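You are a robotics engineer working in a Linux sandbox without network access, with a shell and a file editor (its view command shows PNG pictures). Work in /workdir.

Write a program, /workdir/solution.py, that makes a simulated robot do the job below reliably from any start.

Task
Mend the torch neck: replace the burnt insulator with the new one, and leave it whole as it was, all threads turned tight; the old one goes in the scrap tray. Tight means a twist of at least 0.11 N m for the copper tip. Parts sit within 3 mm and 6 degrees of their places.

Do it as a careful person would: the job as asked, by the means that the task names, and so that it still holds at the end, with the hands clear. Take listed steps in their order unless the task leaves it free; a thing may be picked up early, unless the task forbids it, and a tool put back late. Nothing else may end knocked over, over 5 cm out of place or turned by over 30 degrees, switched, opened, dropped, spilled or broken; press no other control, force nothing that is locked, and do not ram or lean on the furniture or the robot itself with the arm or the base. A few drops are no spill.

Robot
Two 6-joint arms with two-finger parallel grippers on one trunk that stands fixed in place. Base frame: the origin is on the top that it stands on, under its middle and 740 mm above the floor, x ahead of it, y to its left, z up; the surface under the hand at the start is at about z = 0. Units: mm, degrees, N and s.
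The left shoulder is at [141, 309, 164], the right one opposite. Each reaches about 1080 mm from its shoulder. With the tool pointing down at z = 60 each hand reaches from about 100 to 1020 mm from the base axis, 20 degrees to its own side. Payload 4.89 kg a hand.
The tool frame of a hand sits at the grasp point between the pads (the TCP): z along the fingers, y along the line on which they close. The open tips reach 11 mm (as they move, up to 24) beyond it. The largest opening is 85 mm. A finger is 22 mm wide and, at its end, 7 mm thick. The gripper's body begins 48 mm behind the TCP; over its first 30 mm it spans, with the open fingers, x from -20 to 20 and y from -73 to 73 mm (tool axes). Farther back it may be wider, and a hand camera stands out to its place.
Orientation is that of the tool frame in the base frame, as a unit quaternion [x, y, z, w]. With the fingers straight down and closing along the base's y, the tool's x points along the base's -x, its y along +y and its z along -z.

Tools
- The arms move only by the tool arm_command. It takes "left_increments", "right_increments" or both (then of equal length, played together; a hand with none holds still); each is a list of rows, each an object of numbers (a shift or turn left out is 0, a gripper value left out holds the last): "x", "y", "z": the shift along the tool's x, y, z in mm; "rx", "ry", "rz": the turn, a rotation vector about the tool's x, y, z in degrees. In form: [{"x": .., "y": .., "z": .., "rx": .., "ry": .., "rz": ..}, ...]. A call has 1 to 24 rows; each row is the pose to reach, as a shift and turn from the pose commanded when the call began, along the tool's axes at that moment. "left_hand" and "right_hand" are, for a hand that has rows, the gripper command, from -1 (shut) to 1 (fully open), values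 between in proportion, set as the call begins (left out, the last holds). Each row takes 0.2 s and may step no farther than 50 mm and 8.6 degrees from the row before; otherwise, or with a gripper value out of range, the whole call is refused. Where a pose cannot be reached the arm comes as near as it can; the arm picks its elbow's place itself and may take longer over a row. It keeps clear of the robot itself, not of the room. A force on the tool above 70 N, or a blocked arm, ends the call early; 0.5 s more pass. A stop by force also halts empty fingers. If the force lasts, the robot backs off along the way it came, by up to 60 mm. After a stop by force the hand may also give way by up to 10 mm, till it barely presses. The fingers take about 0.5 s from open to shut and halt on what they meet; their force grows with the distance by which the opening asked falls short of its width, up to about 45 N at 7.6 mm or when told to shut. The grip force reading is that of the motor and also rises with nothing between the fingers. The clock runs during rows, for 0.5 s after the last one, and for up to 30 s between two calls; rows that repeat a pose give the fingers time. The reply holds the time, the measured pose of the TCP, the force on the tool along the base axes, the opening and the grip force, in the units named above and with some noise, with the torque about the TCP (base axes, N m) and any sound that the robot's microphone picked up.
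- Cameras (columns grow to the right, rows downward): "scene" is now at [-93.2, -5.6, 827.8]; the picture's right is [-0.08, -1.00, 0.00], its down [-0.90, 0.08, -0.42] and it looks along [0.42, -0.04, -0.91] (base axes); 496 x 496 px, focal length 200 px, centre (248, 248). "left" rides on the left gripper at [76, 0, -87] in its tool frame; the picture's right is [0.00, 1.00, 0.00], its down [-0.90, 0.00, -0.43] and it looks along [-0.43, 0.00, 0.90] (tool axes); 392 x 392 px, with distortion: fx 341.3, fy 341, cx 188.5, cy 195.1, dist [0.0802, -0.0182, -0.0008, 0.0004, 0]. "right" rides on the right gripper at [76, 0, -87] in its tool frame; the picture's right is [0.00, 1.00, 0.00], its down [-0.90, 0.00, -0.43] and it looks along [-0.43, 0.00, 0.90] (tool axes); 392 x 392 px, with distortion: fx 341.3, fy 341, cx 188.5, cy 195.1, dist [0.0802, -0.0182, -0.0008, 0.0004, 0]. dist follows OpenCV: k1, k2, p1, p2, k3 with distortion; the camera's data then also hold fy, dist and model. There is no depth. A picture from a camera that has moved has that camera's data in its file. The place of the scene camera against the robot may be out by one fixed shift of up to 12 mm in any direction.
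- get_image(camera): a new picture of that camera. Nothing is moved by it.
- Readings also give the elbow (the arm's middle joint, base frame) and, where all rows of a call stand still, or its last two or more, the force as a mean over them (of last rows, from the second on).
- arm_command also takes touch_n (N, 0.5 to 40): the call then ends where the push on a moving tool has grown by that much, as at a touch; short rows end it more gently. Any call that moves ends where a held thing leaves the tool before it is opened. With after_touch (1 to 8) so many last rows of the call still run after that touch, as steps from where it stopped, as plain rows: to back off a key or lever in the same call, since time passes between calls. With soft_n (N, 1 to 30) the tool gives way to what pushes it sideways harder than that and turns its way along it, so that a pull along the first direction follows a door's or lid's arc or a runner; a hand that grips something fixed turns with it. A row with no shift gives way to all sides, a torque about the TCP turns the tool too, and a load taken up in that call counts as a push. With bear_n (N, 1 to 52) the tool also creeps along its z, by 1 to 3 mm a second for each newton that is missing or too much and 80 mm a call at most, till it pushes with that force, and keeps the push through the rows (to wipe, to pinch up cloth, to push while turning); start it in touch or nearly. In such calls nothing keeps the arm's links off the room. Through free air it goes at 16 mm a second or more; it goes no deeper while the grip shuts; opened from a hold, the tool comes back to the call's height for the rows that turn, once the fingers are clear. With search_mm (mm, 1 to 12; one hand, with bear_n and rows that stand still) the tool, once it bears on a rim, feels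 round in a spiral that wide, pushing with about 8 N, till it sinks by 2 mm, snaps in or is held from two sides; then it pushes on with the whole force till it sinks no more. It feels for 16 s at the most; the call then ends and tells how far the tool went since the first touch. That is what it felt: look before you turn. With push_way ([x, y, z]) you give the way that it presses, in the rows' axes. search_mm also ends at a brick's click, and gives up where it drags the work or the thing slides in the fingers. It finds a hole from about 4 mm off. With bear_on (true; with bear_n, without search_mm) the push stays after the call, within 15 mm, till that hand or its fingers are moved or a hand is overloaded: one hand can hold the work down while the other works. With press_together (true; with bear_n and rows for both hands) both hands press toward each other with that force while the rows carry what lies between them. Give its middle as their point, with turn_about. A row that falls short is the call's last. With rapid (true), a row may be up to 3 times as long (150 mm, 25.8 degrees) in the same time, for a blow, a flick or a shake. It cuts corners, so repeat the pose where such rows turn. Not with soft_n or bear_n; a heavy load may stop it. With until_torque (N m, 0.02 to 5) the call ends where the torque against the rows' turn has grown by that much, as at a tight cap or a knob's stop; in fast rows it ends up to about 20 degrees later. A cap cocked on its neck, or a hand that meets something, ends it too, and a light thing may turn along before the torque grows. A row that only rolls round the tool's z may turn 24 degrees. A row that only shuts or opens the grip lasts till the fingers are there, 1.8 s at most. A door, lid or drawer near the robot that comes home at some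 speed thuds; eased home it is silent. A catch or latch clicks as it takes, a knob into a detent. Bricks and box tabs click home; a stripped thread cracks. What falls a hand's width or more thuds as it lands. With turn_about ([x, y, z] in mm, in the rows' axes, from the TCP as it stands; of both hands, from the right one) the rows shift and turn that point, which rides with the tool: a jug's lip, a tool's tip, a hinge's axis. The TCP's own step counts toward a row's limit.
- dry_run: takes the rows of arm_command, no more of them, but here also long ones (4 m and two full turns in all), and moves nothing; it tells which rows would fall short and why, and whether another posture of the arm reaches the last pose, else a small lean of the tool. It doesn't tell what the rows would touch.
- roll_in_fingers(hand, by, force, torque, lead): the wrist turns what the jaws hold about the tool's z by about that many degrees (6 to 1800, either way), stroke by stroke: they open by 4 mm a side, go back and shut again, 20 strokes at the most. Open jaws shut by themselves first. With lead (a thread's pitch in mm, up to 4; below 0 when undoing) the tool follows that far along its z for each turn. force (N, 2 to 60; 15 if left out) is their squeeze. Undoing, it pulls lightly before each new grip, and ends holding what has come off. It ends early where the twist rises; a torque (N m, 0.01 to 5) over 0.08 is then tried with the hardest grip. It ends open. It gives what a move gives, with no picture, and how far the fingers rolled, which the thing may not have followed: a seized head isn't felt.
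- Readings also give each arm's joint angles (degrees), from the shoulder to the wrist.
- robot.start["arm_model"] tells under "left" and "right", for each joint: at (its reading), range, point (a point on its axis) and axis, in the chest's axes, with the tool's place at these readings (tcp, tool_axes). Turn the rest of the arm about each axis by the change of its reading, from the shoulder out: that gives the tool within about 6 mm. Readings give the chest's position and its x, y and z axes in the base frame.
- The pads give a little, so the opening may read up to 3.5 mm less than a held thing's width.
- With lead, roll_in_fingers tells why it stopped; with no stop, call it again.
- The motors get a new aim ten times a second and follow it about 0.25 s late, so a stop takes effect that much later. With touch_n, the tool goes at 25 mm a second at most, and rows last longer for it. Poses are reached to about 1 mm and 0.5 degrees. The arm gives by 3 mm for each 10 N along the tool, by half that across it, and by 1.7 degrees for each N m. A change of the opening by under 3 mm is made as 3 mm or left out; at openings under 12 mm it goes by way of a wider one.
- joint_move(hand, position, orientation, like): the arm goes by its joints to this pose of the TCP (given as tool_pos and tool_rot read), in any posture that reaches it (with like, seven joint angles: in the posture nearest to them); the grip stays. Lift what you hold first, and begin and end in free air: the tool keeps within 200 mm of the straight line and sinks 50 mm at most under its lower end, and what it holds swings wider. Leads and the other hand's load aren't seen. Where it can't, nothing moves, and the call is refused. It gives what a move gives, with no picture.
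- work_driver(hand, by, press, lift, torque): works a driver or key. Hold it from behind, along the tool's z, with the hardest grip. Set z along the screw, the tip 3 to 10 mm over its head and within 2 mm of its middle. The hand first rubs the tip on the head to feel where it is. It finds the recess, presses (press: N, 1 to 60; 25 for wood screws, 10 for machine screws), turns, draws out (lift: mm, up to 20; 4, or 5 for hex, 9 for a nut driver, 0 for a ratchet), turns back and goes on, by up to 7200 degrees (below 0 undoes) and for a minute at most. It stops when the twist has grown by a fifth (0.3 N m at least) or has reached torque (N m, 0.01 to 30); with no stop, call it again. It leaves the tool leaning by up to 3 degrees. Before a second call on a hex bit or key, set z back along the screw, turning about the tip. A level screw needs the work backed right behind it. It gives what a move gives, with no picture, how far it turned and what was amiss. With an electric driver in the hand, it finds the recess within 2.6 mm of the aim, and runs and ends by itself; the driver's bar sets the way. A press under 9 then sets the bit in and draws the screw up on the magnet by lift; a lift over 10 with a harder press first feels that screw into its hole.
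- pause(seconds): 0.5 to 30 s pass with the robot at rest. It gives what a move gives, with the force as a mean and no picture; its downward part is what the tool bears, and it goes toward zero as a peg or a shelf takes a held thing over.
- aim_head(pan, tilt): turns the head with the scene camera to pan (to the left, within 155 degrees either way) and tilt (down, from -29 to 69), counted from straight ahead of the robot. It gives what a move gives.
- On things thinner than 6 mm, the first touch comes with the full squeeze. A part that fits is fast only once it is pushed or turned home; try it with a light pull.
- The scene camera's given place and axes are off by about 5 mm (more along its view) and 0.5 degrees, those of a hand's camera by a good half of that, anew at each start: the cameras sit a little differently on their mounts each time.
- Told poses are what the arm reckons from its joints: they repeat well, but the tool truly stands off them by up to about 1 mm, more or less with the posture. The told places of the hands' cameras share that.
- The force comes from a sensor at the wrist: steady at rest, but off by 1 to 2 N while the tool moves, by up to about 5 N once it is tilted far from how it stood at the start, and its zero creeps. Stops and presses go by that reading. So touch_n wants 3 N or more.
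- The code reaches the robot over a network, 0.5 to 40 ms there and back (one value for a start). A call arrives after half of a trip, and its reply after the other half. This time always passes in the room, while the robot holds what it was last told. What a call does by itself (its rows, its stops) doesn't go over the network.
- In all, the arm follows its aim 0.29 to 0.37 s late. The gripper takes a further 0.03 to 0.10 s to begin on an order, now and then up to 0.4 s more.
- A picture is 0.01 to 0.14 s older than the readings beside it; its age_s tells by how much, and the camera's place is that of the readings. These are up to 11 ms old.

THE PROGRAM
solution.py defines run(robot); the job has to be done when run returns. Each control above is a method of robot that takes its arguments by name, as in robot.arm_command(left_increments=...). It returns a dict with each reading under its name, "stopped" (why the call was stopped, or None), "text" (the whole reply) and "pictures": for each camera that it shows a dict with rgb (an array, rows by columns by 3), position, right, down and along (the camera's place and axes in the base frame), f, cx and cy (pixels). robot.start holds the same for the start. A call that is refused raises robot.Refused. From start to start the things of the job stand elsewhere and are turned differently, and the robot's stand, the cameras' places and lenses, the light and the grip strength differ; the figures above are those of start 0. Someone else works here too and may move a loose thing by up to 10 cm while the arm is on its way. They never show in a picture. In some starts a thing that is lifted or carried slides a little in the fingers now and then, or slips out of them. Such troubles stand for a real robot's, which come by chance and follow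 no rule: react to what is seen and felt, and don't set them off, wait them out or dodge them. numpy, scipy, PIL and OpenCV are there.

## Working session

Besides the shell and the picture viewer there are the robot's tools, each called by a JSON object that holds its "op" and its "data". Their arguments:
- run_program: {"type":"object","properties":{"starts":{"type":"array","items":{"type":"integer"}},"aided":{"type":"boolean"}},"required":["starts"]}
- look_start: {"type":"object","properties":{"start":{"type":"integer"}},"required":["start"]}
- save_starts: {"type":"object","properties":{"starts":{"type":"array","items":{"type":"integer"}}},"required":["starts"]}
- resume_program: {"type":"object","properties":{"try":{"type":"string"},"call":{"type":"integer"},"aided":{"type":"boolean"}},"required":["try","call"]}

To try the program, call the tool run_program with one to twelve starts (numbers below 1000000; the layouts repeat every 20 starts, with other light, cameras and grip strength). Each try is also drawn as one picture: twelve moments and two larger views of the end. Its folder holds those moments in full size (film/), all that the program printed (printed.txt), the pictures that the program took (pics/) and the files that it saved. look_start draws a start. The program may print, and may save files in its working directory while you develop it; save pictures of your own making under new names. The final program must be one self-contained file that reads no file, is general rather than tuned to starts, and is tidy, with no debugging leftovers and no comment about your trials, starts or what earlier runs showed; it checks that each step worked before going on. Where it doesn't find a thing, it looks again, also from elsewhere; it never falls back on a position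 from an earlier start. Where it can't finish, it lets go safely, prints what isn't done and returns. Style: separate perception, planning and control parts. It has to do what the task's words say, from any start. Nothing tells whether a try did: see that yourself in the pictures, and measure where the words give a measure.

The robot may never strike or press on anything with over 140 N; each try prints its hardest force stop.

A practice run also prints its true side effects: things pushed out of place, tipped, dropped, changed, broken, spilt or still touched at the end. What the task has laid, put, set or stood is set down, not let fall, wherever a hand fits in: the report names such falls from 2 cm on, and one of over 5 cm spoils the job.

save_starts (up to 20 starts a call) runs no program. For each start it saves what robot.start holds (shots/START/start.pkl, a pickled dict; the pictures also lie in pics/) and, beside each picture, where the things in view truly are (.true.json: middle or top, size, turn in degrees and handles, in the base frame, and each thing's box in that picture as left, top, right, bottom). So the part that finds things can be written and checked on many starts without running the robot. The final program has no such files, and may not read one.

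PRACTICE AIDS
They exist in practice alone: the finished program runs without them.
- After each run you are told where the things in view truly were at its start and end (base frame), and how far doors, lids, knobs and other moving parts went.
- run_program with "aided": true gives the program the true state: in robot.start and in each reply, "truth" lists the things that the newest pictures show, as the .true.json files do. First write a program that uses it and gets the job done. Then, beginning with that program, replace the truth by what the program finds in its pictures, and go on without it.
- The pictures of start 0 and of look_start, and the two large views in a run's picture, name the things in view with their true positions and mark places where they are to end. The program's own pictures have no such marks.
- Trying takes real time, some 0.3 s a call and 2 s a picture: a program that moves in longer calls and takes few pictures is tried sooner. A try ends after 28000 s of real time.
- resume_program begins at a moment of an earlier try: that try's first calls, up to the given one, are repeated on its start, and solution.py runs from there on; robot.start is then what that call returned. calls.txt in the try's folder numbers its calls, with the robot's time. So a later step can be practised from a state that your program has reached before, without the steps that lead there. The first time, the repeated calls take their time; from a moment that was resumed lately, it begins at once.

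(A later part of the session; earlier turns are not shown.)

{"op": "run_program", "data": {"starts": [20030,31131,42232,53333,64434,75535,86636,97737,108838,219939]}}

```text
start 20030: the program ran to its end; ended at 402 s after 280 calls; force stops 0; side effects: none; picture: runs/055_start20030/film.png
truly, at the start (base frame, mm): copper nozzle middle [305.0, 45.0, 109.0], turned -90.0 degrees; neck scrap top [376.0, -127.0, 4.0], turned 126.0 degrees; leaflet middle [582.0, 298.0, 133.0], turned -77.0 degrees; ball valve lever middle [526.0, -399.0, 48.0], turned to 0.0 degrees (shut 90.0, open 0.0); ball valve middle [520.0, -385.0, 22.0], turned -65.0 degrees; scrap tray middle [376.0, -127.0, 14.0], turned 126.0 degrees
truly, at the end (base frame, mm): copper nozzle middle [305.0, 45.0, 109.0], turned -120.0 degrees; burnt insulator middle [376.0, -129.0, 12.0], turned -146.0 degrees; neck scrap top [376.0, -127.0, 4.0], turned 126.0 degrees; scrap tray middle [376.0, -127.0, 14.0], turned 126.0 degrees; ball valve lever middle [526.0, -399.0, 48.0], turned to 0.0 degrees (shut 90.0, open 0.0)
truly, parts that move: ball valve lever turns from 90 (shut) to 0 (open) degrees: 0 at the start, 0 to 0 on the way, 0 at the end
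The neck is mended, its tip tight at 0.18 N m; the burnt insulator is in the tray.

start 31131: the program ran to its end; ended at 375 s after 268 calls; force stops 0; side effects: none; picture: runs/055_start31131/film.png
truly, at the start (base frame, mm): copper nozzle middle [155.0, 95.0, 109.0], turned -90.0 degrees; neck scrap top [172.0, -95.0, 4.0], turned 93.0 degrees; leaflet middle [417.0, 356.0, 133.0], turned -76.0 degrees
truly, at the end (base frame, mm): copper tip middle [155.0, 95.0, 121.0], turned -152.0 degrees; copper nozzle middle [155.0, 95.0, 109.0], turned -90.0 degrees; burnt insulator middle [170.0, -95.0, 12.0], turned -90.0 degrees; neck scrap top [172.0, -95.0, 4.0], turned 93.0 degrees; scrap tray middle [172.0, -95.0, 14.0], turned 93.0 degrees; ball valve lever middle [376.0, -349.0, 48.0], turned to 0.0 degrees (shut 90.0, open 0.0); ball valve middle [370.0, -335.0, 22.0], turned -65.0 degrees
truly, parts that move: ball valve lever turns from 90 (shut) to 0 (open) degrees: 0 at the start, 0 to 0 on the way, 0 at the end
The neck is mended, its tip tight at 0.18 N m; the burnt insulator is in the tray.

start 42232: the program ran to its end; ended at 469 s after 315 calls; force stops 0; side effects: none; picture: runs/055_start42232/film.png
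truly, at the start (base frame, mm): copper nozzle middle [255.0, 45.0, 109.0], turned -90.0 degrees; neck scrap top [329.0, -92.0, 4.0], turned -42.0 degrees; leaflet middle [600.0, 236.0, 133.0], turned -94.0 degrees; ball valve lever middle [476.0, -399.0, 48.0], turned to 0.0 degrees (shut 90.0, open 0.0); ball valve middle [470.0, -385.0, 22.0], turned -65.0 degrees; scrap tray middle [329.0, -92.0, 14.0], turned -42.0 degrees
truly, at the end (base frame, mm): copper tip middle [255.0, 45.0, 121.0], turned -105.0 degrees; copper nozzle middle [255.0, 45.0, 109.0], turned -150.0 degrees; burnt insulator middle [331.0, -94.0, 12.0], turned 166.0 degrees; neck scrap top [329.0, -92.0, 4.0], turned -42.0 degrees; scrap tray middle [329.0, -92.0, 14.0], turned -42.0 degrees; ball valve lever middle [476.0, -399.0, 48.0], turned to 0.0 degrees (shut 90.0, open 0.0); ball valve middle [470.0, -385.0, 22.0], turned -65.0 degrees
truly, parts that move: ball valve lever turns from 90 (shut) to 0 (open) degrees: 0 at the start, 0 to 0 on the way, 0 at the end
The neck is mended, its tip tight at 0.21 N m; the burnt insulator is in the tray.

start 53333: the program ran to its end; ended at 421 s after 285 calls; force stops 0; side effects: none; picture: runs/055_start53333/film.png
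truly, at the start (base frame, mm): new insulator middle [160.0, 57.0, 8.0], turned -85.0 degrees; copper nozzle middle [305.0, 145.0, 109.0], turned -90.0 degrees; neck scrap top [335.0, -96.0, 4.0], turned 78.0 degrees; leaflet middle [562.0, 268.0, 133.0], turned -76.0 degrees; scrap tray middle [335.0, -96.0, 14.0], turned 78.0 degrees
truly, at the end (base frame, mm): copper nozzle middle [305.0, 145.0, 109.0], turned -120.0 degrees; burnt insulator middle [334.0, -97.0, 12.0], turned -90.0 degrees; neck scrap top [335.0, -96.0, 4.0], turned 78.0 degrees; scrap tray middle [335.0, -96.0, 14.0], turned 78.0 degrees; ball valve lever middle [526.0, -299.0, 48.0], turned to 0.0 degrees (shut 90.0, open 0.0); ball valve middle [520.0, -285.0, 22.0], turned -65.0 degrees
truly, parts that move: ball valve lever turns from 90 (shut) to 0 (open) degrees: 0 at the start, 0 to 0 on the way, 0 at the end
The neck is mended, its tip tight at 0.18 N m; the burnt insulator is in the tray.

start 64434: the program ran to its end; ended at 417 s after 285 calls; force stops 0; side effects: none; picture: runs/055_start64434/film.png
truly, at the start (base frame, mm): new insulator middle [282.0, -158.0, 8.0], turned -112.0 degrees; copper nozzle middle [305.0, 145.0, 109.0], turned -90.0 degrees; neck scrap top [398.0, 20.0, 4.0], turned -17.0 degrees; leaflet middle [545.0, 378.0, 133.0], turned -92.0 degrees; ball valve lever middle [526.0, -299.0, 48.0], turned to 0.0 degrees (shut 90.0, open 0.0); ball valve middle [520.0, -285.0, 22.0], turned -65.0 degrees; scrap tray middle [398.0, 20.0, 14.0], turned -17.0 degrees
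truly, at the end (base frame, mm): copper tip middle [305.0, 145.0, 121.0], turned 150.0 degrees; copper nozzle middle [305.0, 145.0, 109.0], turned -90.0 degrees; burnt insulator middle [398.0, 19.0, 12.0], turned -90.0 degrees; neck scrap top [398.0, 20.0, 4.0], turned -17.0 degrees; scrap tray middle [398.0, 20.0, 14.0], turned -17.0 degrees; ball valve lever middle [526.0, -299.0, 48.0], turned to 0.0 degrees (shut 90.0, open 0.0); ball valve middle [520.0, -285.0, 22.0], turned -65.0 degrees
truly, parts that move: ball valve lever turns from 90 (shut) to 0 (open) degrees: 0 at the start, 0 to 0 on the way, 0 at the end
The neck is mended, its tip tight at 0.18 N m; the burnt insulator is in the tray.

start 75535: the program ran to its end; ended at 423 s after 287 calls; force stops 0; side effects: none; picture: runs/055_start75535/film.png
truly, at the start (base frame, mm): copper nozzle middle [305.0, 45.0, 109.0], turned -90.0 degrees; neck scrap top [223.0, -82.0, 4.0], turned 17.0 degrees; leaflet middle [603.0, 288.0, 133.0], turned -90.0 degrees; ball valve lever middle [526.0, -399.0, 48.0], turned to 0.0 degrees (shut 90.0, open 0.0); ball valve middle [520.0, -385.0, 22.0], turned -65.0 degrees
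truly, at the end (base frame, mm): copper tip middle [305.0, 45.0, 121.0], turned 175.0 degrees; copper nozzle middle [305.0, 45.0, 109.0], turned -90.0 degrees; burnt insulator middle [222.0, -82.0, 12.0], turned -135.0 degrees; neck scrap top [223.0, -82.0, 4.0], turned 17.0 degrees; scrap tray middle [223.0, -82.0, 14.0], turned 17.0 degrees
truly, parts that move: ball valve lever turns from 90 (shut) to 0 (open) degrees: 0 at the start, 0 to 0 on the way, 0 at the end
The neck is mended, its tip tight at 0.17 N m; the burnt insulator is in the tray.

start 86636: the program ran to its end; ended at 421 s after 289 calls; force stops 0; side effects: none; picture: runs/055_start86636/film.png
truly, at the start (base frame, mm): copper nozzle middle [305.0, 95.0, 109.0], turned -90.0 degrees; neck scrap top [233.0, -51.0, 4.0], turned 8.0 degrees; leaflet middle [543.0, 228.0, 133.0], turned -84.0 degrees; ball valve lever middle [526.0, -349.0, 48.0], turned to 0.0 degrees (shut 90.0, open 0.0); ball valve middle [520.0, -335.0, 22.0], turned -65.0 degrees
truly, at the end (base frame, mm): copper tip middle [305.0, 95.0, 121.0], turned -31.0 degrees; copper nozzle middle [305.0, 95.0, 109.0], turned -86.0 degrees; burnt insulator middle [231.0, -50.0, 12.0], turned -150.0 degrees; neck scrap top [233.0, -51.0, 4.0], turned 8.0 degrees; scrap tray middle [233.0, -51.0, 14.0], turned 8.0 degrees; ball valve lever middle [526.0, -349.0, 48.0], turned to 0.0 degrees (shut 90.0, open 0.0); ball valve middle [520.0, -335.0, 22.0], turned -65.0 degrees
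truly, parts that move: ball valve lever turns from 90 (shut) to 0 (open) degrees: 0 at the start, 0 to 0 on the way, 0 at the end
Trying again, since the copper tip slipped.
The neck is mended, its tip tight at 0.17 N m; the burnt insulator is in the tray.

start 97737: the program ran to its end; ended at 393 s after 276 calls; force stops 0; side effects: none; picture: runs/055_start97737/film.png
truly, at the start (base frame, mm): copper nozzle middle [205.0, 145.0, 109.0], turned -90.0 degrees; neck scrap top [222.0, -99.0, 4.0], turned -81.0 degrees; leaflet middle [447.0, 458.0, 133.0], turned -85.0 degrees; scrap tray middle [222.0, -99.0, 14.0], turned -81.0 degrees; ball valve lever middle [426.0, -299.0, 48.0], turned to 0.0 degrees (shut 90.0, open 0.0)
truly, at the end (base frame, mm): copper nozzle middle [205.0, 145.0, 109.0], turned -90.0 degrees; burnt insulator middle [223.0, -99.0, 12.0], turned -91.0 degrees; neck scrap top [222.0, -99.0, 4.0], turned -81.0 degrees; scrap tray middle [222.0, -99.0, 14.0], turned -81.0 degrees; ball valve lever middle [426.0, -299.0, 48.0], turned to 0.0 degrees (shut 90.0, open 0.0); ball valve middle [420.0, -285.0, 22.0], turned -65.0 degrees
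truly, parts that move: ball valve lever turns from 90 (shut) to 0 (open) degrees: 0 at the start, 0 to 0 on the way, 0 at the end
The neck is mended, its tip tight at 0.16 N m; the burnt insulator is in the tray.

start 108838: the program ran to its end; ended at 426 s after 286 calls; force stops 0; side effects: none; picture: runs/055_start108838/film.png
truly, at the start (base frame, mm): new insulator middle [400.0, 78.0, 8.0], turned -161.0 degrees; copper nozzle middle [255.0, 95.0, 109.0], turned -90.0 degrees; neck scrap top [185.0, -77.0, 4.0], turned -55.0 degrees; leaflet middle [562.0, 343.0, 133.0], turned -84.0 degrees
truly, at the end (base frame, mm): copper tip middle [255.0, 95.0, 121.0], turned -92.0 degrees; copper nozzle middle [255.0, 95.0, 109.0], turned -90.0 degrees; burnt insulator middle [184.0, -77.0, 12.0], turned -90.0 degrees; neck scrap top [185.0, -77.0, 4.0], turned -55.0 degrees; scrap tray middle [185.0, -77.0, 14.0], turned -55.0 degrees; ball valve lever middle [476.0, -348.0, 48.0], turned to 0.0 degrees (shut 90.0, open 0.0); ball valve middle [470.0, -335.0, 22.0], turned -65.0 degrees
truly, parts that move: ball valve lever turns from 90 (shut) to 0 (open) degrees: 0 at the start, 0 to 0 on the way, 0 at the end
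The neck is mended, its tip tight at 0.19 N m; the burnt insulator is in the tray.

start 219939: the program ran to its end; ended at 397 s after 275 calls; force stops 0; side effects: none; picture: runs/055_start219939/film.png
truly, at the start (base frame, mm): new insulator middle [326.0, -161.0, 8.0], turned -157.0 degrees; copper nozzle middle [305.0, 95.0, 109.0], turned -90.0 degrees; neck scrap top [476.0, -116.0, 4.0], turned -82.0 degrees; leaflet middle [546.0, 224.0, 133.0], turned -79.0 degrees; scrap tray middle [476.0, -116.0, 14.0], turned -82.0 degrees; ball valve lever middle [526.0, -349.0, 48.0], turned to 0.0 degrees (shut 90.0, open 0.0); ball valve middle [520.0, -335.0, 22.0], turned -65.0 degrees
truly, at the end (base frame, mm): copper tip middle [305.0, 95.0, 121.0], turned 146.0 degrees; copper nozzle middle [305.0, 95.0, 109.0], turned -90.0 degrees; burnt insulator middle [478.0, -118.0, 12.0], turned -75.0 degrees; neck scrap top [476.0, -116.0, 4.0], turned -82.0 degrees; scrap tray middle [476.0, -116.0, 14.0], turned -82.0 degrees; ball valve lever middle [526.0, -349.0, 48.0], turned to 0.0 degrees (shut 90.0, open 0.0); ball valve middle [520.0, -335.0, 22.0], turned -65.0 degrees
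truly, parts that move: ball valve lever turns from 90 (shut) to 0 (open) degrees: 0 at the start, 0 to 0 on the way, 0 at the end
The neck is mended, its tip tight at 0.18 N m; the burnt insulator is in the tray.
```

```bash
cd /workdir; ls; cmp solution.py sol_v3.py && echo same; wc -l src/*.py; cat runs/054_start3020/printed.txt; ls runs/054_start3020/pics | wc -l
```

```text
aided1.py
build.sh
c1.py
check.py
data.py
dbg.py
e1.py
e2.py
e3.py
e4.py
e5.py
e6.py
e7.py
e8.py
ed.py
ev.py
f1.py
f2.py
f3.py
f4.py
f5.py
f6.py
f7.py
f8.py
f9.py
geo.py
lib0.py
m1.py
mk.sh
mkres.py
mont.py
my
pics
resume.pkl
runs
shots
show.py
sol.py
sol_v1.py
sol_v2.py
sol_v3.py
solution.py
src
start0
t1.py
t10.py
t11.py
t12.py
t13.py
t2.py
t3.py
t4.py
t5.py
t6.py
t7.py
t8.py
t9.py
tr.sh
where.py
same
  232 src/a_shapes.py
  375 src/b_perception.py
  333 src/c_planning.py
  208 src/d_control.py
  542 src/e_job.py
   12 src/x_cmd.py
   26 src/x_drop.py
    9 src/x_dry.py
   18 src/x_map.py
   12 src/x_replay.py
   14 src/x_resume.py
   12 src/x_short.py
   20 src/x_tight.py
   14 src/y_exp.py
   73 src/z_trace.py
 1900 total
Trying again, since the copper tip slipped.
Trying again, since the copper tip was not found within reach.
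The left hand gives up, since the left arm was held up: stopped in row 13 (left hand): the force on the tool passed its limit at 70 N (the readings are from after the stop) (hand on the other arm); the commanded pose is now the measured one.
Trying again, since the copper tip was not found within reach.
The left hand gives up, since the left arm was held up: stopped in row 17 (left hand): the force on the tool passed its limit at 102 N (the readings are from after the stop) (hand on the other arm); the commanded pose is now the measured one.
Stopped at screwing the tip in tight: the right arm was held up: it fell short.
Not done: screwing the tip in tight; pushing the nozzle on; checking the scrap tray.
The hand could not be raised: the right arm was held up: it fell short.
280
```

```bash
cd /workdir; cat src/e_job.py
```

```text
# =============================================================================
# The job
# =============================================================================

TIGHT = 0.11
STROKE = 300.0
STROKE_LEAD = THREAD_PITCH * STROKE / 360


class Mender:
    def __init__(self, robot):
        self.robot = robot
        self.left, self.right = Hand(robot, 'left'), Hand(robot, 'right')
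        self.hand = self.right
        self.bench = Bench()
        self.lost_at = None
        self.set_aside = set()
        self.tip_twist = 0.0

    @property
    def plan(self):
        return Planner(self.bench, self.hand)

    def steps(self):
        return [('finding the things', self.look_round),
                ('taking off the nozzle', lambda: self.bring(NOZZLE, self.park)),
                ('unscrewing the tip', lambda: self.bring(TIP, self.park)),
                ('taking off the diffuser', lambda: self.bring(DIFFUSER, self.park)),
                ('scrapping the burnt insulator', lambda: self.bring(BURNT, self.put_in_tray)),
                ('fitting the new insulator', lambda: self.bring(FRESH, self.slide_on)),
                ('fitting the diffuser', lambda: self.bring(DIFFUSER, self.slide_on)),
                ('screwing the tip in tight', lambda: self.bring(TIP, self.screw_in)),
                ('pushing the nozzle on', lambda: self.bring(NOZZLE, self.push_on)),
                ('checking the scrap tray', self.check_tray)]

    def travel(self, goal, gap=None):
        """Go to the goal, with the fingers gap apart or as they are; whether there was a way."""
        hand = self.hand
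        gap = gap or hand.gap
        route = self.plan.route(goal, gap)
        if route and hand.load:
            hand.carry_along(route)
        elif route:
            hand.move(*route, gap=gap if gap < hand.gap - 2 else None, settle=2)
            if gap > hand.gap + 2:
                hand.set_gap(gap)
        return route is not None

    def go_above(self, grasp, gap=None):
        if grasp is None or not self.travel(grasp.above, gap):
            raise OutOfReach('there is no free way for the hand')

    def views_from(self, poses, gap=None):
        return (self.hand.look() for pose in poses if self.travel(pose, gap))

    # ---- finding things

    def look_round(self):
        self.left.stow()
        self.hand.move(self.hand.pose.at_height(420), gap=85)
        self.measure_neck(self.spot_stand())
        bench = self.bench
        bench.lies = {part: bench.seated(part) for part in (BURNT, DIFFUSER, TIP, NOZZLE)}
        self.hand.move(self.hand.pose.at_height(SURVEY_HEIGHT))
        for view in self.views_from(self.plan.survey_poses() + self.plan.lookouts(bench.neck)[:12], 85):
            bench.survey.append(view)
            if len(bench.survey) >= 3 and not self.read_survey():
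                return
        raise Trouble('not found: ' + ', '.join(self.read_survey()))

    def spot_stand(self):
        """The stand's rough place, from the head or else from the raised hand."""
        for pan in (0, 20, -20):
            self.robot.aim_head(pan=pan, tilt=69)
            place = find_stand(View(self.robot.get_image(camera='scene')['pictures']['scene']))
            if place is not None:
                return place
        for y in (0, 200, -200):
            self.hand.move(Pose(np.array([260.0, y, 420])), settle=2)
            place = find_stand(self.hand.look())
            if place is not None:
                return place
        raise Trouble('the stand with the neck was not found')

    def measure_neck(self, rough):
        """Look at the nozzle's mouth from all round: that gives the neck's axis and the camera's true pose."""
        hand = self.hand
        hand.move(Pose(at(rough, 420)))
        for yaws in ((0, 90, -90, 0), (45, 135, -45, 0)):
            views, mouths = [], []
            for z, yaw in zip((290, 190, 190, 190), yaws):
                hand.move(Pose(at(rough, z), hand.pose.yaw), Pose(at(rough, z), yaw), settle=3)
                view = hand.look()
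                mouth = find_mouth(view, rough, 8 if mouths else 30)
                if mouth is not None:
                    views.append(view)
                    mouths.append(mouth)
                    rough = mouths[0]
            result = calibrate(views, mouths) if len(views) == 4 else None
            if result:
                hand.mount_error, self.bench.neck = result
                self.bench.stand = np.append(self.bench.neck, find_stand_turn(views, self.bench.neck))
                return
        raise Trouble('the nozzle was not found on the neck')

    def read_survey(self):
        """Fill in the bench from the survey; returns what is still missing."""
        bench, views = self.bench, self.bench.survey
        bench.leaflet = find_block(views, LEAFLET, 'white', 60, (8000, 400000), 0.5, (bench.neck, 550))
        bench.tray = find_block(views, TRAY, 'red', 14, (2000, 25000), 0.7)
        bench.rack = find_rack(views)
        for view in views:
            lie = find_part([view], FRESH, bench.lookalikes(FRESH), bench.floor_at)
            if lie and lie.upright:
                bench.lies[FRESH] = lie
                break
        found = (('the scrap tray', bench.tray), ('the rack', bench.rack), ('the new insulator', bench.lies.get(FRESH)))
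        return [name for name, thing in found if thing is None]

    def find_tray(self):
        """Look for the tray from above, where it last stood and then elsewhere; returns the view that shows it."""
        bench = self.bench
        for view in self.views_from([Pose(at(bench.tray, 220), self.hand.pose.yaw)] + self.plan.lookouts(bench.tray)):
            spot = find_block([view], TRAY, 'red', 14, (2000, 25000), 0.7)
            if spot is not None:
                bench.tray = spot
                return view
        raise Trouble('the scrap tray was not found')

    def search(self, part, near):
        """Yields places where the part seems to be, looking from ever more poses."""
        bench = self.bench
        for view in self.views_from(self.plan.lookouts(near), 85):
            ignore = bench.lookalikes(part)
            lie = find_on_neck(view, part, bench.neck, ignore) or find_part([view], part, ignore, bench.floor_at)
            if lie:
                self.lost_at = lie.centre
                yield lie

    def look_closely(self, guess):
        """The part as seen from just above the guess, or None."""
        bench, part = self.bench, guess.part
        grasp = guess.upright and self.plan.choose(grasps_from_above(guess), part, seen=guess.centre)
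        if grasp:
            views = list(self.views_from([grasp.above.shifted(UP * 8)], grasp.gap))
        else:
            views = []
            while len(views) < 2:
                pose = self.plan.close_lookout(guess, views)
                if not (pose and self.travel(pose, 85)):
                    break
                views.append(self.hand.look())
        if not views:
            return None
        if bench.on_neck(guess):
            return find_on_neck(views[0], part, bench.neck, bench.lookalikes(part))
        return find_by_bore(views[0], guess, 10) or \
            find_part(views, part, bench.lookalikes(part), bench.floor_at, (guess.centre, 130))

    def sight(self, part):
        """Find a part for certain: where it was left, or wherever it has got to."""
        last, in_vain = self.bench.lies.pop(part, None), []
        if last:
            self.lost_at = last.centre
        for guess in chain([last] if last else [], self.search(part, self.lost_at)):
            if sum(apart(guess.centre, place) < 10 for place in in_vain) > 1:
                continue
            in_vain.append(guess.centre)
            for _ in range(3):
                found = self.look_closely(guess)
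                if found is None:
                    break
                if apart(found.centre, guess.centre) < 10 and found.upright == guess.upright:
                    self.bench.lies[part] = found
                    return found
                guess = found
        raise OutOfReach('the %s was not found within reach' % part.name)

    # ---- taking parts

    def bring(self, part, deliver):
        """Take the part and deliver it; what slips or does not stay is taken again."""
        setback, failures = None, 0
        for _ in range(10):
            try:
                if setback:
                    self.recover(part, setback)
                    setback = None
                self.fetch(part)
                if deliver(part):
                    return
            except Trouble as trouble:
                setback = trouble
                failures += not isinstance(trouble, Slipped)
                if failures == 3:
                    raise
        raise Trouble('the %s did not get to its place' % part.name)

    def recover(self, part, setback):
        print('Trying again, since %s.' % setback)
        if isinstance(setback, Slipped):
            self.note_slip(part)
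        else:
            self.hands_clear()
            lie = self.bench.lies.get(part)
            if isinstance(setback, OutOfReach) and not (lie and self.bench.on_neck(lie)):
                self.retrieve_with_left(part)

    def note_slip(self, part):
        self.lost_at = self.hand.place
        self.bench.lies.pop(part, None)
        self.hand.check_hold(part)
        if self.hand.load:
            self.hands_clear()

    def retrieve_with_left(self, part):
        """Let the left hand bring back a part that has rolled beyond the right one's reach."""
        if not self.travel(Pose(np.array([300.0, -280.0, 400.0]))):
            return
        self.hand = self.left
        try:
            self.fetch(part)
            self.park(part)
        except Slipped:
            self.note_slip(part)
        except Trouble as trouble:
            print('The left hand gives up, since %s.' % trouble)
        finally:
            self.hands_clear()
            self.left.stow()
            self.hand = self.right

    def fetch(self, part):
        """Ends with the part in the hand: upright, unless it is scrap."""
        bench, missed = self.bench, None
        for attempt in range(8):
            lie = bench.lies.get(part)
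            if attempt or lie is None or not bench.on_neck(lie):
                lie = self.sight(part)
            if bench.on_neck(lie):
                if self.unscrew(lie) if part is TIP else self.lift_off(lie):
                    return
            elif lie.upright or part is BURNT:
                unmoved = missed is not None and apart(missed.centre, lie.centre) < 2
                grasp = self.plan.choose(grasps_from_above(lie), part, seen=lie.centre)
                if not self.take(lie, grasp, look=lie.upright and not unmoved):
                    missed = lie
                elif grasp.true:
                    return
                else:
                    self.set_down(self.plan.free_placing(bench.neck, grasp.pose.tilt))
            else:
                self.stand_up(lie)
        raise OutOfReach('the %s could not be picked up' % part.name)

    def take(self, lie, grasp, look=False):
        """Lower the open hand round a part and grip it; whether it is held. With look, check its place first."""
        bench, hand = self.bench, self.hand
        self.go_above(grasp, grasp and grasp.gap)
        if hand.feel_down(grasp.pose.place[2], 5):
            hand.move(hand.pose.shifted(UP))
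        if hand.place[2] < grasp.pose.place[2] + 4:
            hand.centre_on(grasp.pose.place)
            now = find_again(hand.look(), lie, bench.lookalikes(lie.part)) if look else lie
            if now and apart(now.centre, lie.centre) < 3.5:
                if hand.grip(lie, grasp.width) and (lie.upright or self.draw_out()):
                    del bench.lies[lie.part]
                    return True
                hand.set_gap(grasp.gap)
        bench.failed_grasps.append(grasp)
        hand.move(hand.pose.at_height(grasp.above.place[2]))
        return False

    def draw_out(self):
        """Ease a lying part out from under what hangs over it, and lift it; whether it came free."""
        hand = self.hand
        out = hand.pose.shifted(self.plan.way_out() + UP)
        if any(hand.move(pose, shift=5.0, touch_n=10) for pose in (out, out.shifted(UP * 20))):
            hand.move(hand.pose.at_height(out.place[2]))
            hand.load = None
        return hand.load is not None

    def lift_off(self, lie):
        """Draw the nozzle or a ring straight up off the neck."""
        if not self.take(lie, self.plan.choose(grasps_from_above(lie), lie.part)):
            return False
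        top = max([POST_TOP] + [other.top[2] for other in self.bench.lies.values() if self.bench.on_neck(other)])
        self.hand.move(self.hand.pose.shifted(UP * 24), shift=6.0)
        self.hand.move(self.hand.pose.at_height(self.level_for(top + 12)), shift=26.0)
        return True

    def unscrew(self, lie):
        hand = self.hand
        self.go_above(Grasp(Pose(lie.top + UP * 38, hand.pose.yaw), TIP.width, hand.gap))
        first = hand.unwound_yaw - STROKE / 2
        if not self.take(lie, grasp_of(lie, Pose(lie.foot + UP * TIP.hold, first), TIP.width, 10)):
            return False
        place = hand.pose.place
        for _ in range(12):
            place = place + UP * STROKE_LEAD
            hand.move(Pose(place, first + STROKE), gap=0)
            if not hand.holds_fast():
                hand.move(hand.pose.at_height(POST_TOP + 14 + TIP.hold))
                return True
            self.wind_back(Pose(place, first))
        raise Trouble('the tip does not come off its thread')

    def wind_back(self, pose):
        """Let go of the tip on its thread and turn the open hand back for the next stroke."""
        hand = self.hand
        load, hand.load = hand.load, None
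        hand.move(Pose(pose.place, hand.pose.yaw), pose, gap=TIP.width + 9, settle=1)
        hand.load = load

    def stand_up(self, lie):
        """Stand a lying part on its foot, or first lay it where the hand has room for that."""
        part, hand = lie.part, self.hand
        level = abs(lie.axis[2]) < 0.12 and lie.centre[2] < part.width / 2 + 4
        flat = Lie(part, at(lie.centre, part.width / 2), heading(bearing(lie.axis)))
        grasp = self.plan.choose(leaning_grasps(flat), part, 5) if level else None
        if grasp:
            if self.take(flat, grasp):
                tilt = dict(LEANS)[grasp.pose.tilt]
                if Pose(np.zeros(3), 0, tilt).holding(hand.load).axis[2] < 0:
                    hand.load.axis = -hand.load.axis
                self.set_down(self.plan.free_placing(lie.centre, tilt))
        elif self.take(lie, self.plan.choose(grasps_from_above(lie), part, seen=lie.centre)):
            self.set_down(self.plan.roomy_placing(lie.centre))

    # ---- putting parts down; each of these tells whether the part is seen where it belongs

    def hover(self, way):
        self.go_above(way)
        self.hand.centre_on(way.pose.place)

    def resting_lie(self, floor):
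        """The load as it rests on the level floor."""
        lie = self.hand.load_lie()
        lie = Lie(lie.part, lie.centre, UP) if lie.upright else lie
        return Lie(lie.part, at(lie.centre, floor + lie.height / 2), lie.axis)

    def release(self, lie):
        """Open the fingers and rise till the camera sees the whole part."""
        self.hand.let_go()
        self.bench.lies[lie.part] = lie
        self.hand.move(self.hand.pose.at_height(lie.centre[2] + lie.height / 2 + 46), settle=2)

    def lower_to(self, z):
        """Lower the load till it rests, which should be at the tool's height z; an early touch is tried again."""
        if self.hand.feel_down(z - 50) and self.hand.place[2] > z + 5:
            self.hand.feel_down(z - 50, 6)

    def set_down(self, way):
        self.hover(way)
        self.lower_to(way.pose.place[2])
        self.release(self.resting_lie(0.0))

    def park(self, part):
        self.set_down(self.plan.free_placing(self.bench.neck))
        return find_again(self.hand.look(), self.bench.lies[part], self.bench.lookalikes(part)) is not None

    def put_in_tray(self, part):
        bench, hand = self.bench, self.hand
        for _ in range(4):
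            way = self.plan.placing(at(bench.tray, TRAY_FLOOR), rise=40)
            self.go_above(way)
            self.lower_to(way.pose.place[2])
            low = hand.place[2] < way.pose.place[2] + 12
            if low and colour_share(hand.look(), 'red', circle(at(hand.place, TRAY_FLOOR), UP, 24)) > 0.7:
                self.release(self.resting_lie(TRAY_FLOOR))
                return self.scrap_in_tray()
            hand.move(way.above)
            self.find_tray()
        raise Trouble('the scrap tray does not stay in its place')

    def scrap_in_tray(self):
        bench = self.bench
        view = self.find_tray()
        lie = find_part([view], BURNT, bench.lookalikes(BURNT), bench.floor_at, (bench.tray, 80))
        if lie:
            bench.lies[BURNT] = lie
        return lie is not None and bench.in_tray(lie.centre, 5)

    def check_tray(self):
        if not self.scrap_in_tray() and not self.bench.in_tray(self.sight(BURNT).centre, 5):
            self.bring(BURNT, self.put_in_tray)

    def over_neck(self, z):
        """Bring the upright load's foot over the neck's axis, a little above z."""
        self.hover(self.plan.placing(at(self.bench.neck, z), least=-10))

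    def foot_height(self):
        return self.hand.load_lie().foot[2]

    def level_for(self, z):
        """The height of the tool at which the load's foot is at z."""
        return self.hand.place[2] + z - self.foot_height()

    def slide_on(self, part):
        """Lower a ring over the post, feeling for the way in where it meets the rim."""
        hand = self.hand
        for _ in range(3):
            self.over_neck(POST_TOP)
            hand.feel_down(self.level_for(part.seat - 6))
            if self.foot_height() > part.seat + 5:
                hand.feel_for_hole()
                hand.feel_down(self.level_for(part.seat - 6))
            if self.foot_height() < part.seat + 10:
                self.release(self.bench.seated(part))
                return self.is_seated(part)
            hand.move(hand.pose.at_height(self.level_for(POST_TOP + 14)))
        return self.put_aside(part)

    def put_aside(self, part):
        """Set down a part that does not go on, so as to grip it anew.

        If that has not helped it may be upside down: then it is laid on its side, where its ends can be told apart.
        """
        tilt = max(SLANTS) if part in self.set_aside and not part.two_way else 0
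        self.set_aside ^= {part}
        self.set_down(self.plan.free_placing(self.bench.neck, tilt))
        return False

    def is_seated(self, part):
        lie = find_on_neck(self.hand.look(), part, self.bench.neck, [])
        if lie is None:
            self.lost_at = self.bench.lies.pop(part).centre
        elif lie.foot[2] > part.seat + 3.5:
            self.bench.lies[part] = lie
        return lie is not None and lie.foot[2] <= part.seat + 3.5

    def screw_in(self, part):
        self.over_neck(POST_TOP)
        first = self.hand.unwound_yaw + STROKE / 2
        self.catch_thread(first)
        self.run_down(first)
        self.release(self.bench.seated(part))
        return self.is_seated(part)

    def catch_thread(self, first):
        """Set the tip on the neck and give it its first turn."""
        hand = self.hand
        for attempt in range(4):
            pose = pose_resting(hand.load, at(self.bench.neck, POST_TOP), first)
            hand.move(Pose(hand.pose.place, first), pose.shifted(UP * 14), settle=2)
            hand.centre_on(pose.place)
            hand.feel_down(pose.place[2] - 7)
            if attempt:
                hand.feel_for_hole()
            pressed = Pose(hand.pose.place - 0.8 * UP, first)
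            hand.move(pressed, Pose(pressed.place - UP * STROKE_LEAD, first - STROKE))
            if hand.holds_fast():
                return
            hand.move(hand.pose.shifted(UP * 8))
        raise Trouble('the tip does not catch its thread')

    def run_down(self, first):
        """Turn the tip down its thread, stroke by stroke, till it is tight."""
        hand, home = self.hand, TIP.seat + TIP.hold
        self.wind_back(Pose(at(self.bench.neck, POST_TOP + TIP.hold - 2), first))
        hand.centre_on(self.bench.neck)
        place = hand.pose.place
        for _ in range(12):
            place = at(place, max(home, place[2] - STROKE_LEAD))
            stopped = hand.move(Pose(place, first - STROKE), gap=0, until_torque=1.5 * TIGHT)
            if (stopped or hand.twist > TIGHT / 2) and self.tighten(Pose(place, first)):
                return
            self.wind_back(Pose(place, first))
        raise Trouble('the tip does not come tight')

    def tighten(self, start):
        """Turn on slowly with the hardest grip; whether the measured twist stays above the mark."""
        hand, twists = self.hand, []
        self.wind_back(start)
        zero = hand.twist
        for turn in np.arange(30, STROKE + 1, 30):
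            hand.move(Pose(start.place, start.yaw - turn), gap=None if twists else 0, roll=6.0)
            twists.append(hand.twist - zero)
            if len(twists) >= 4 and not TIGHT / 2 < np.mean(twists[-4:]) < 1.4 * TIGHT:
                break
        self.tip_twist = np.mean(twists[-4:])
        return self.tip_twist > TIGHT

    def push_on(self, part):
        hand, bench, top = self.hand, self.bench, TIP.seat + TIP.length
        for _ in range(3):
            self.over_neck(top)
            hand.feel_down(self.level_for(part.seat - 6), 5)
            if self.foot_height() > part.seat + 13:
                hand.feel_for_hole()
            if self.foot_height() < part.seat + 24:
                hand.feel_down(self.level_for(part.seat - 16), 22)
                if hand.resists_tug():
                    break
            hand.move(hand.pose.at_height(self.level_for(top + 14)), shift=15.0)
        else:
            return self.put_aside(part)
        self.release(bench.seated(part))
        height = mouth_height(hand.look(), bench.neck)
        if height is None:
            self.lost_at = bench.lies.pop(part).centre
            return False
        bench.lies[part] = Lie.standing(part, at(bench.neck, height - part.length))
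        return abs(height - part.seat - part.length) < 5

    def hands_clear(self):
        """Set down what is still held, and raise the open hand."""
        hand = self.hand
        try:
            if hand.load:
                if apart(hand.place, self.bench.neck) > 8 or self.foot_height() > POST_TOP + 2:
                    self.set_down(self.plan.free_placing(hand.place, hand.pose.tilt))
                else:
                    self.release(hand.load_lie())
        except Trouble:
            load, hand.load = hand.load, None
            if load:
                hand.feel_down(10)
                hand.let_go()
        if hand.read('gripper_force') > 10:
            hand.set_gap(hand.gap + 10)
        if not self.travel(Pose(self.plan.open_air, hand.pose.yaw)):
            hand.move(hand.pose.shifted(UP * 100))


def run(robot):
    mender = Mender(robot)
    steps = mender.steps()
    for index, (name, step) in enumerate(steps):
        try:
            step()
        except (Trouble, robot.Refused) as trouble:
            print('Stopped at %s: %s.' % (name, trouble))
            print('Not done: %s.' % '; '.join(left for left, _ in steps[index:]))
            break
    else:
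        print('The neck is mended, its tip tight at %.2f N m; the burnt insulator is in the tray.' % mender.tip_twist)
    try:
        mender.hands_clear()
    except Trouble as trouble:
        print('The hand could not be raised: %s.' % trouble)
```

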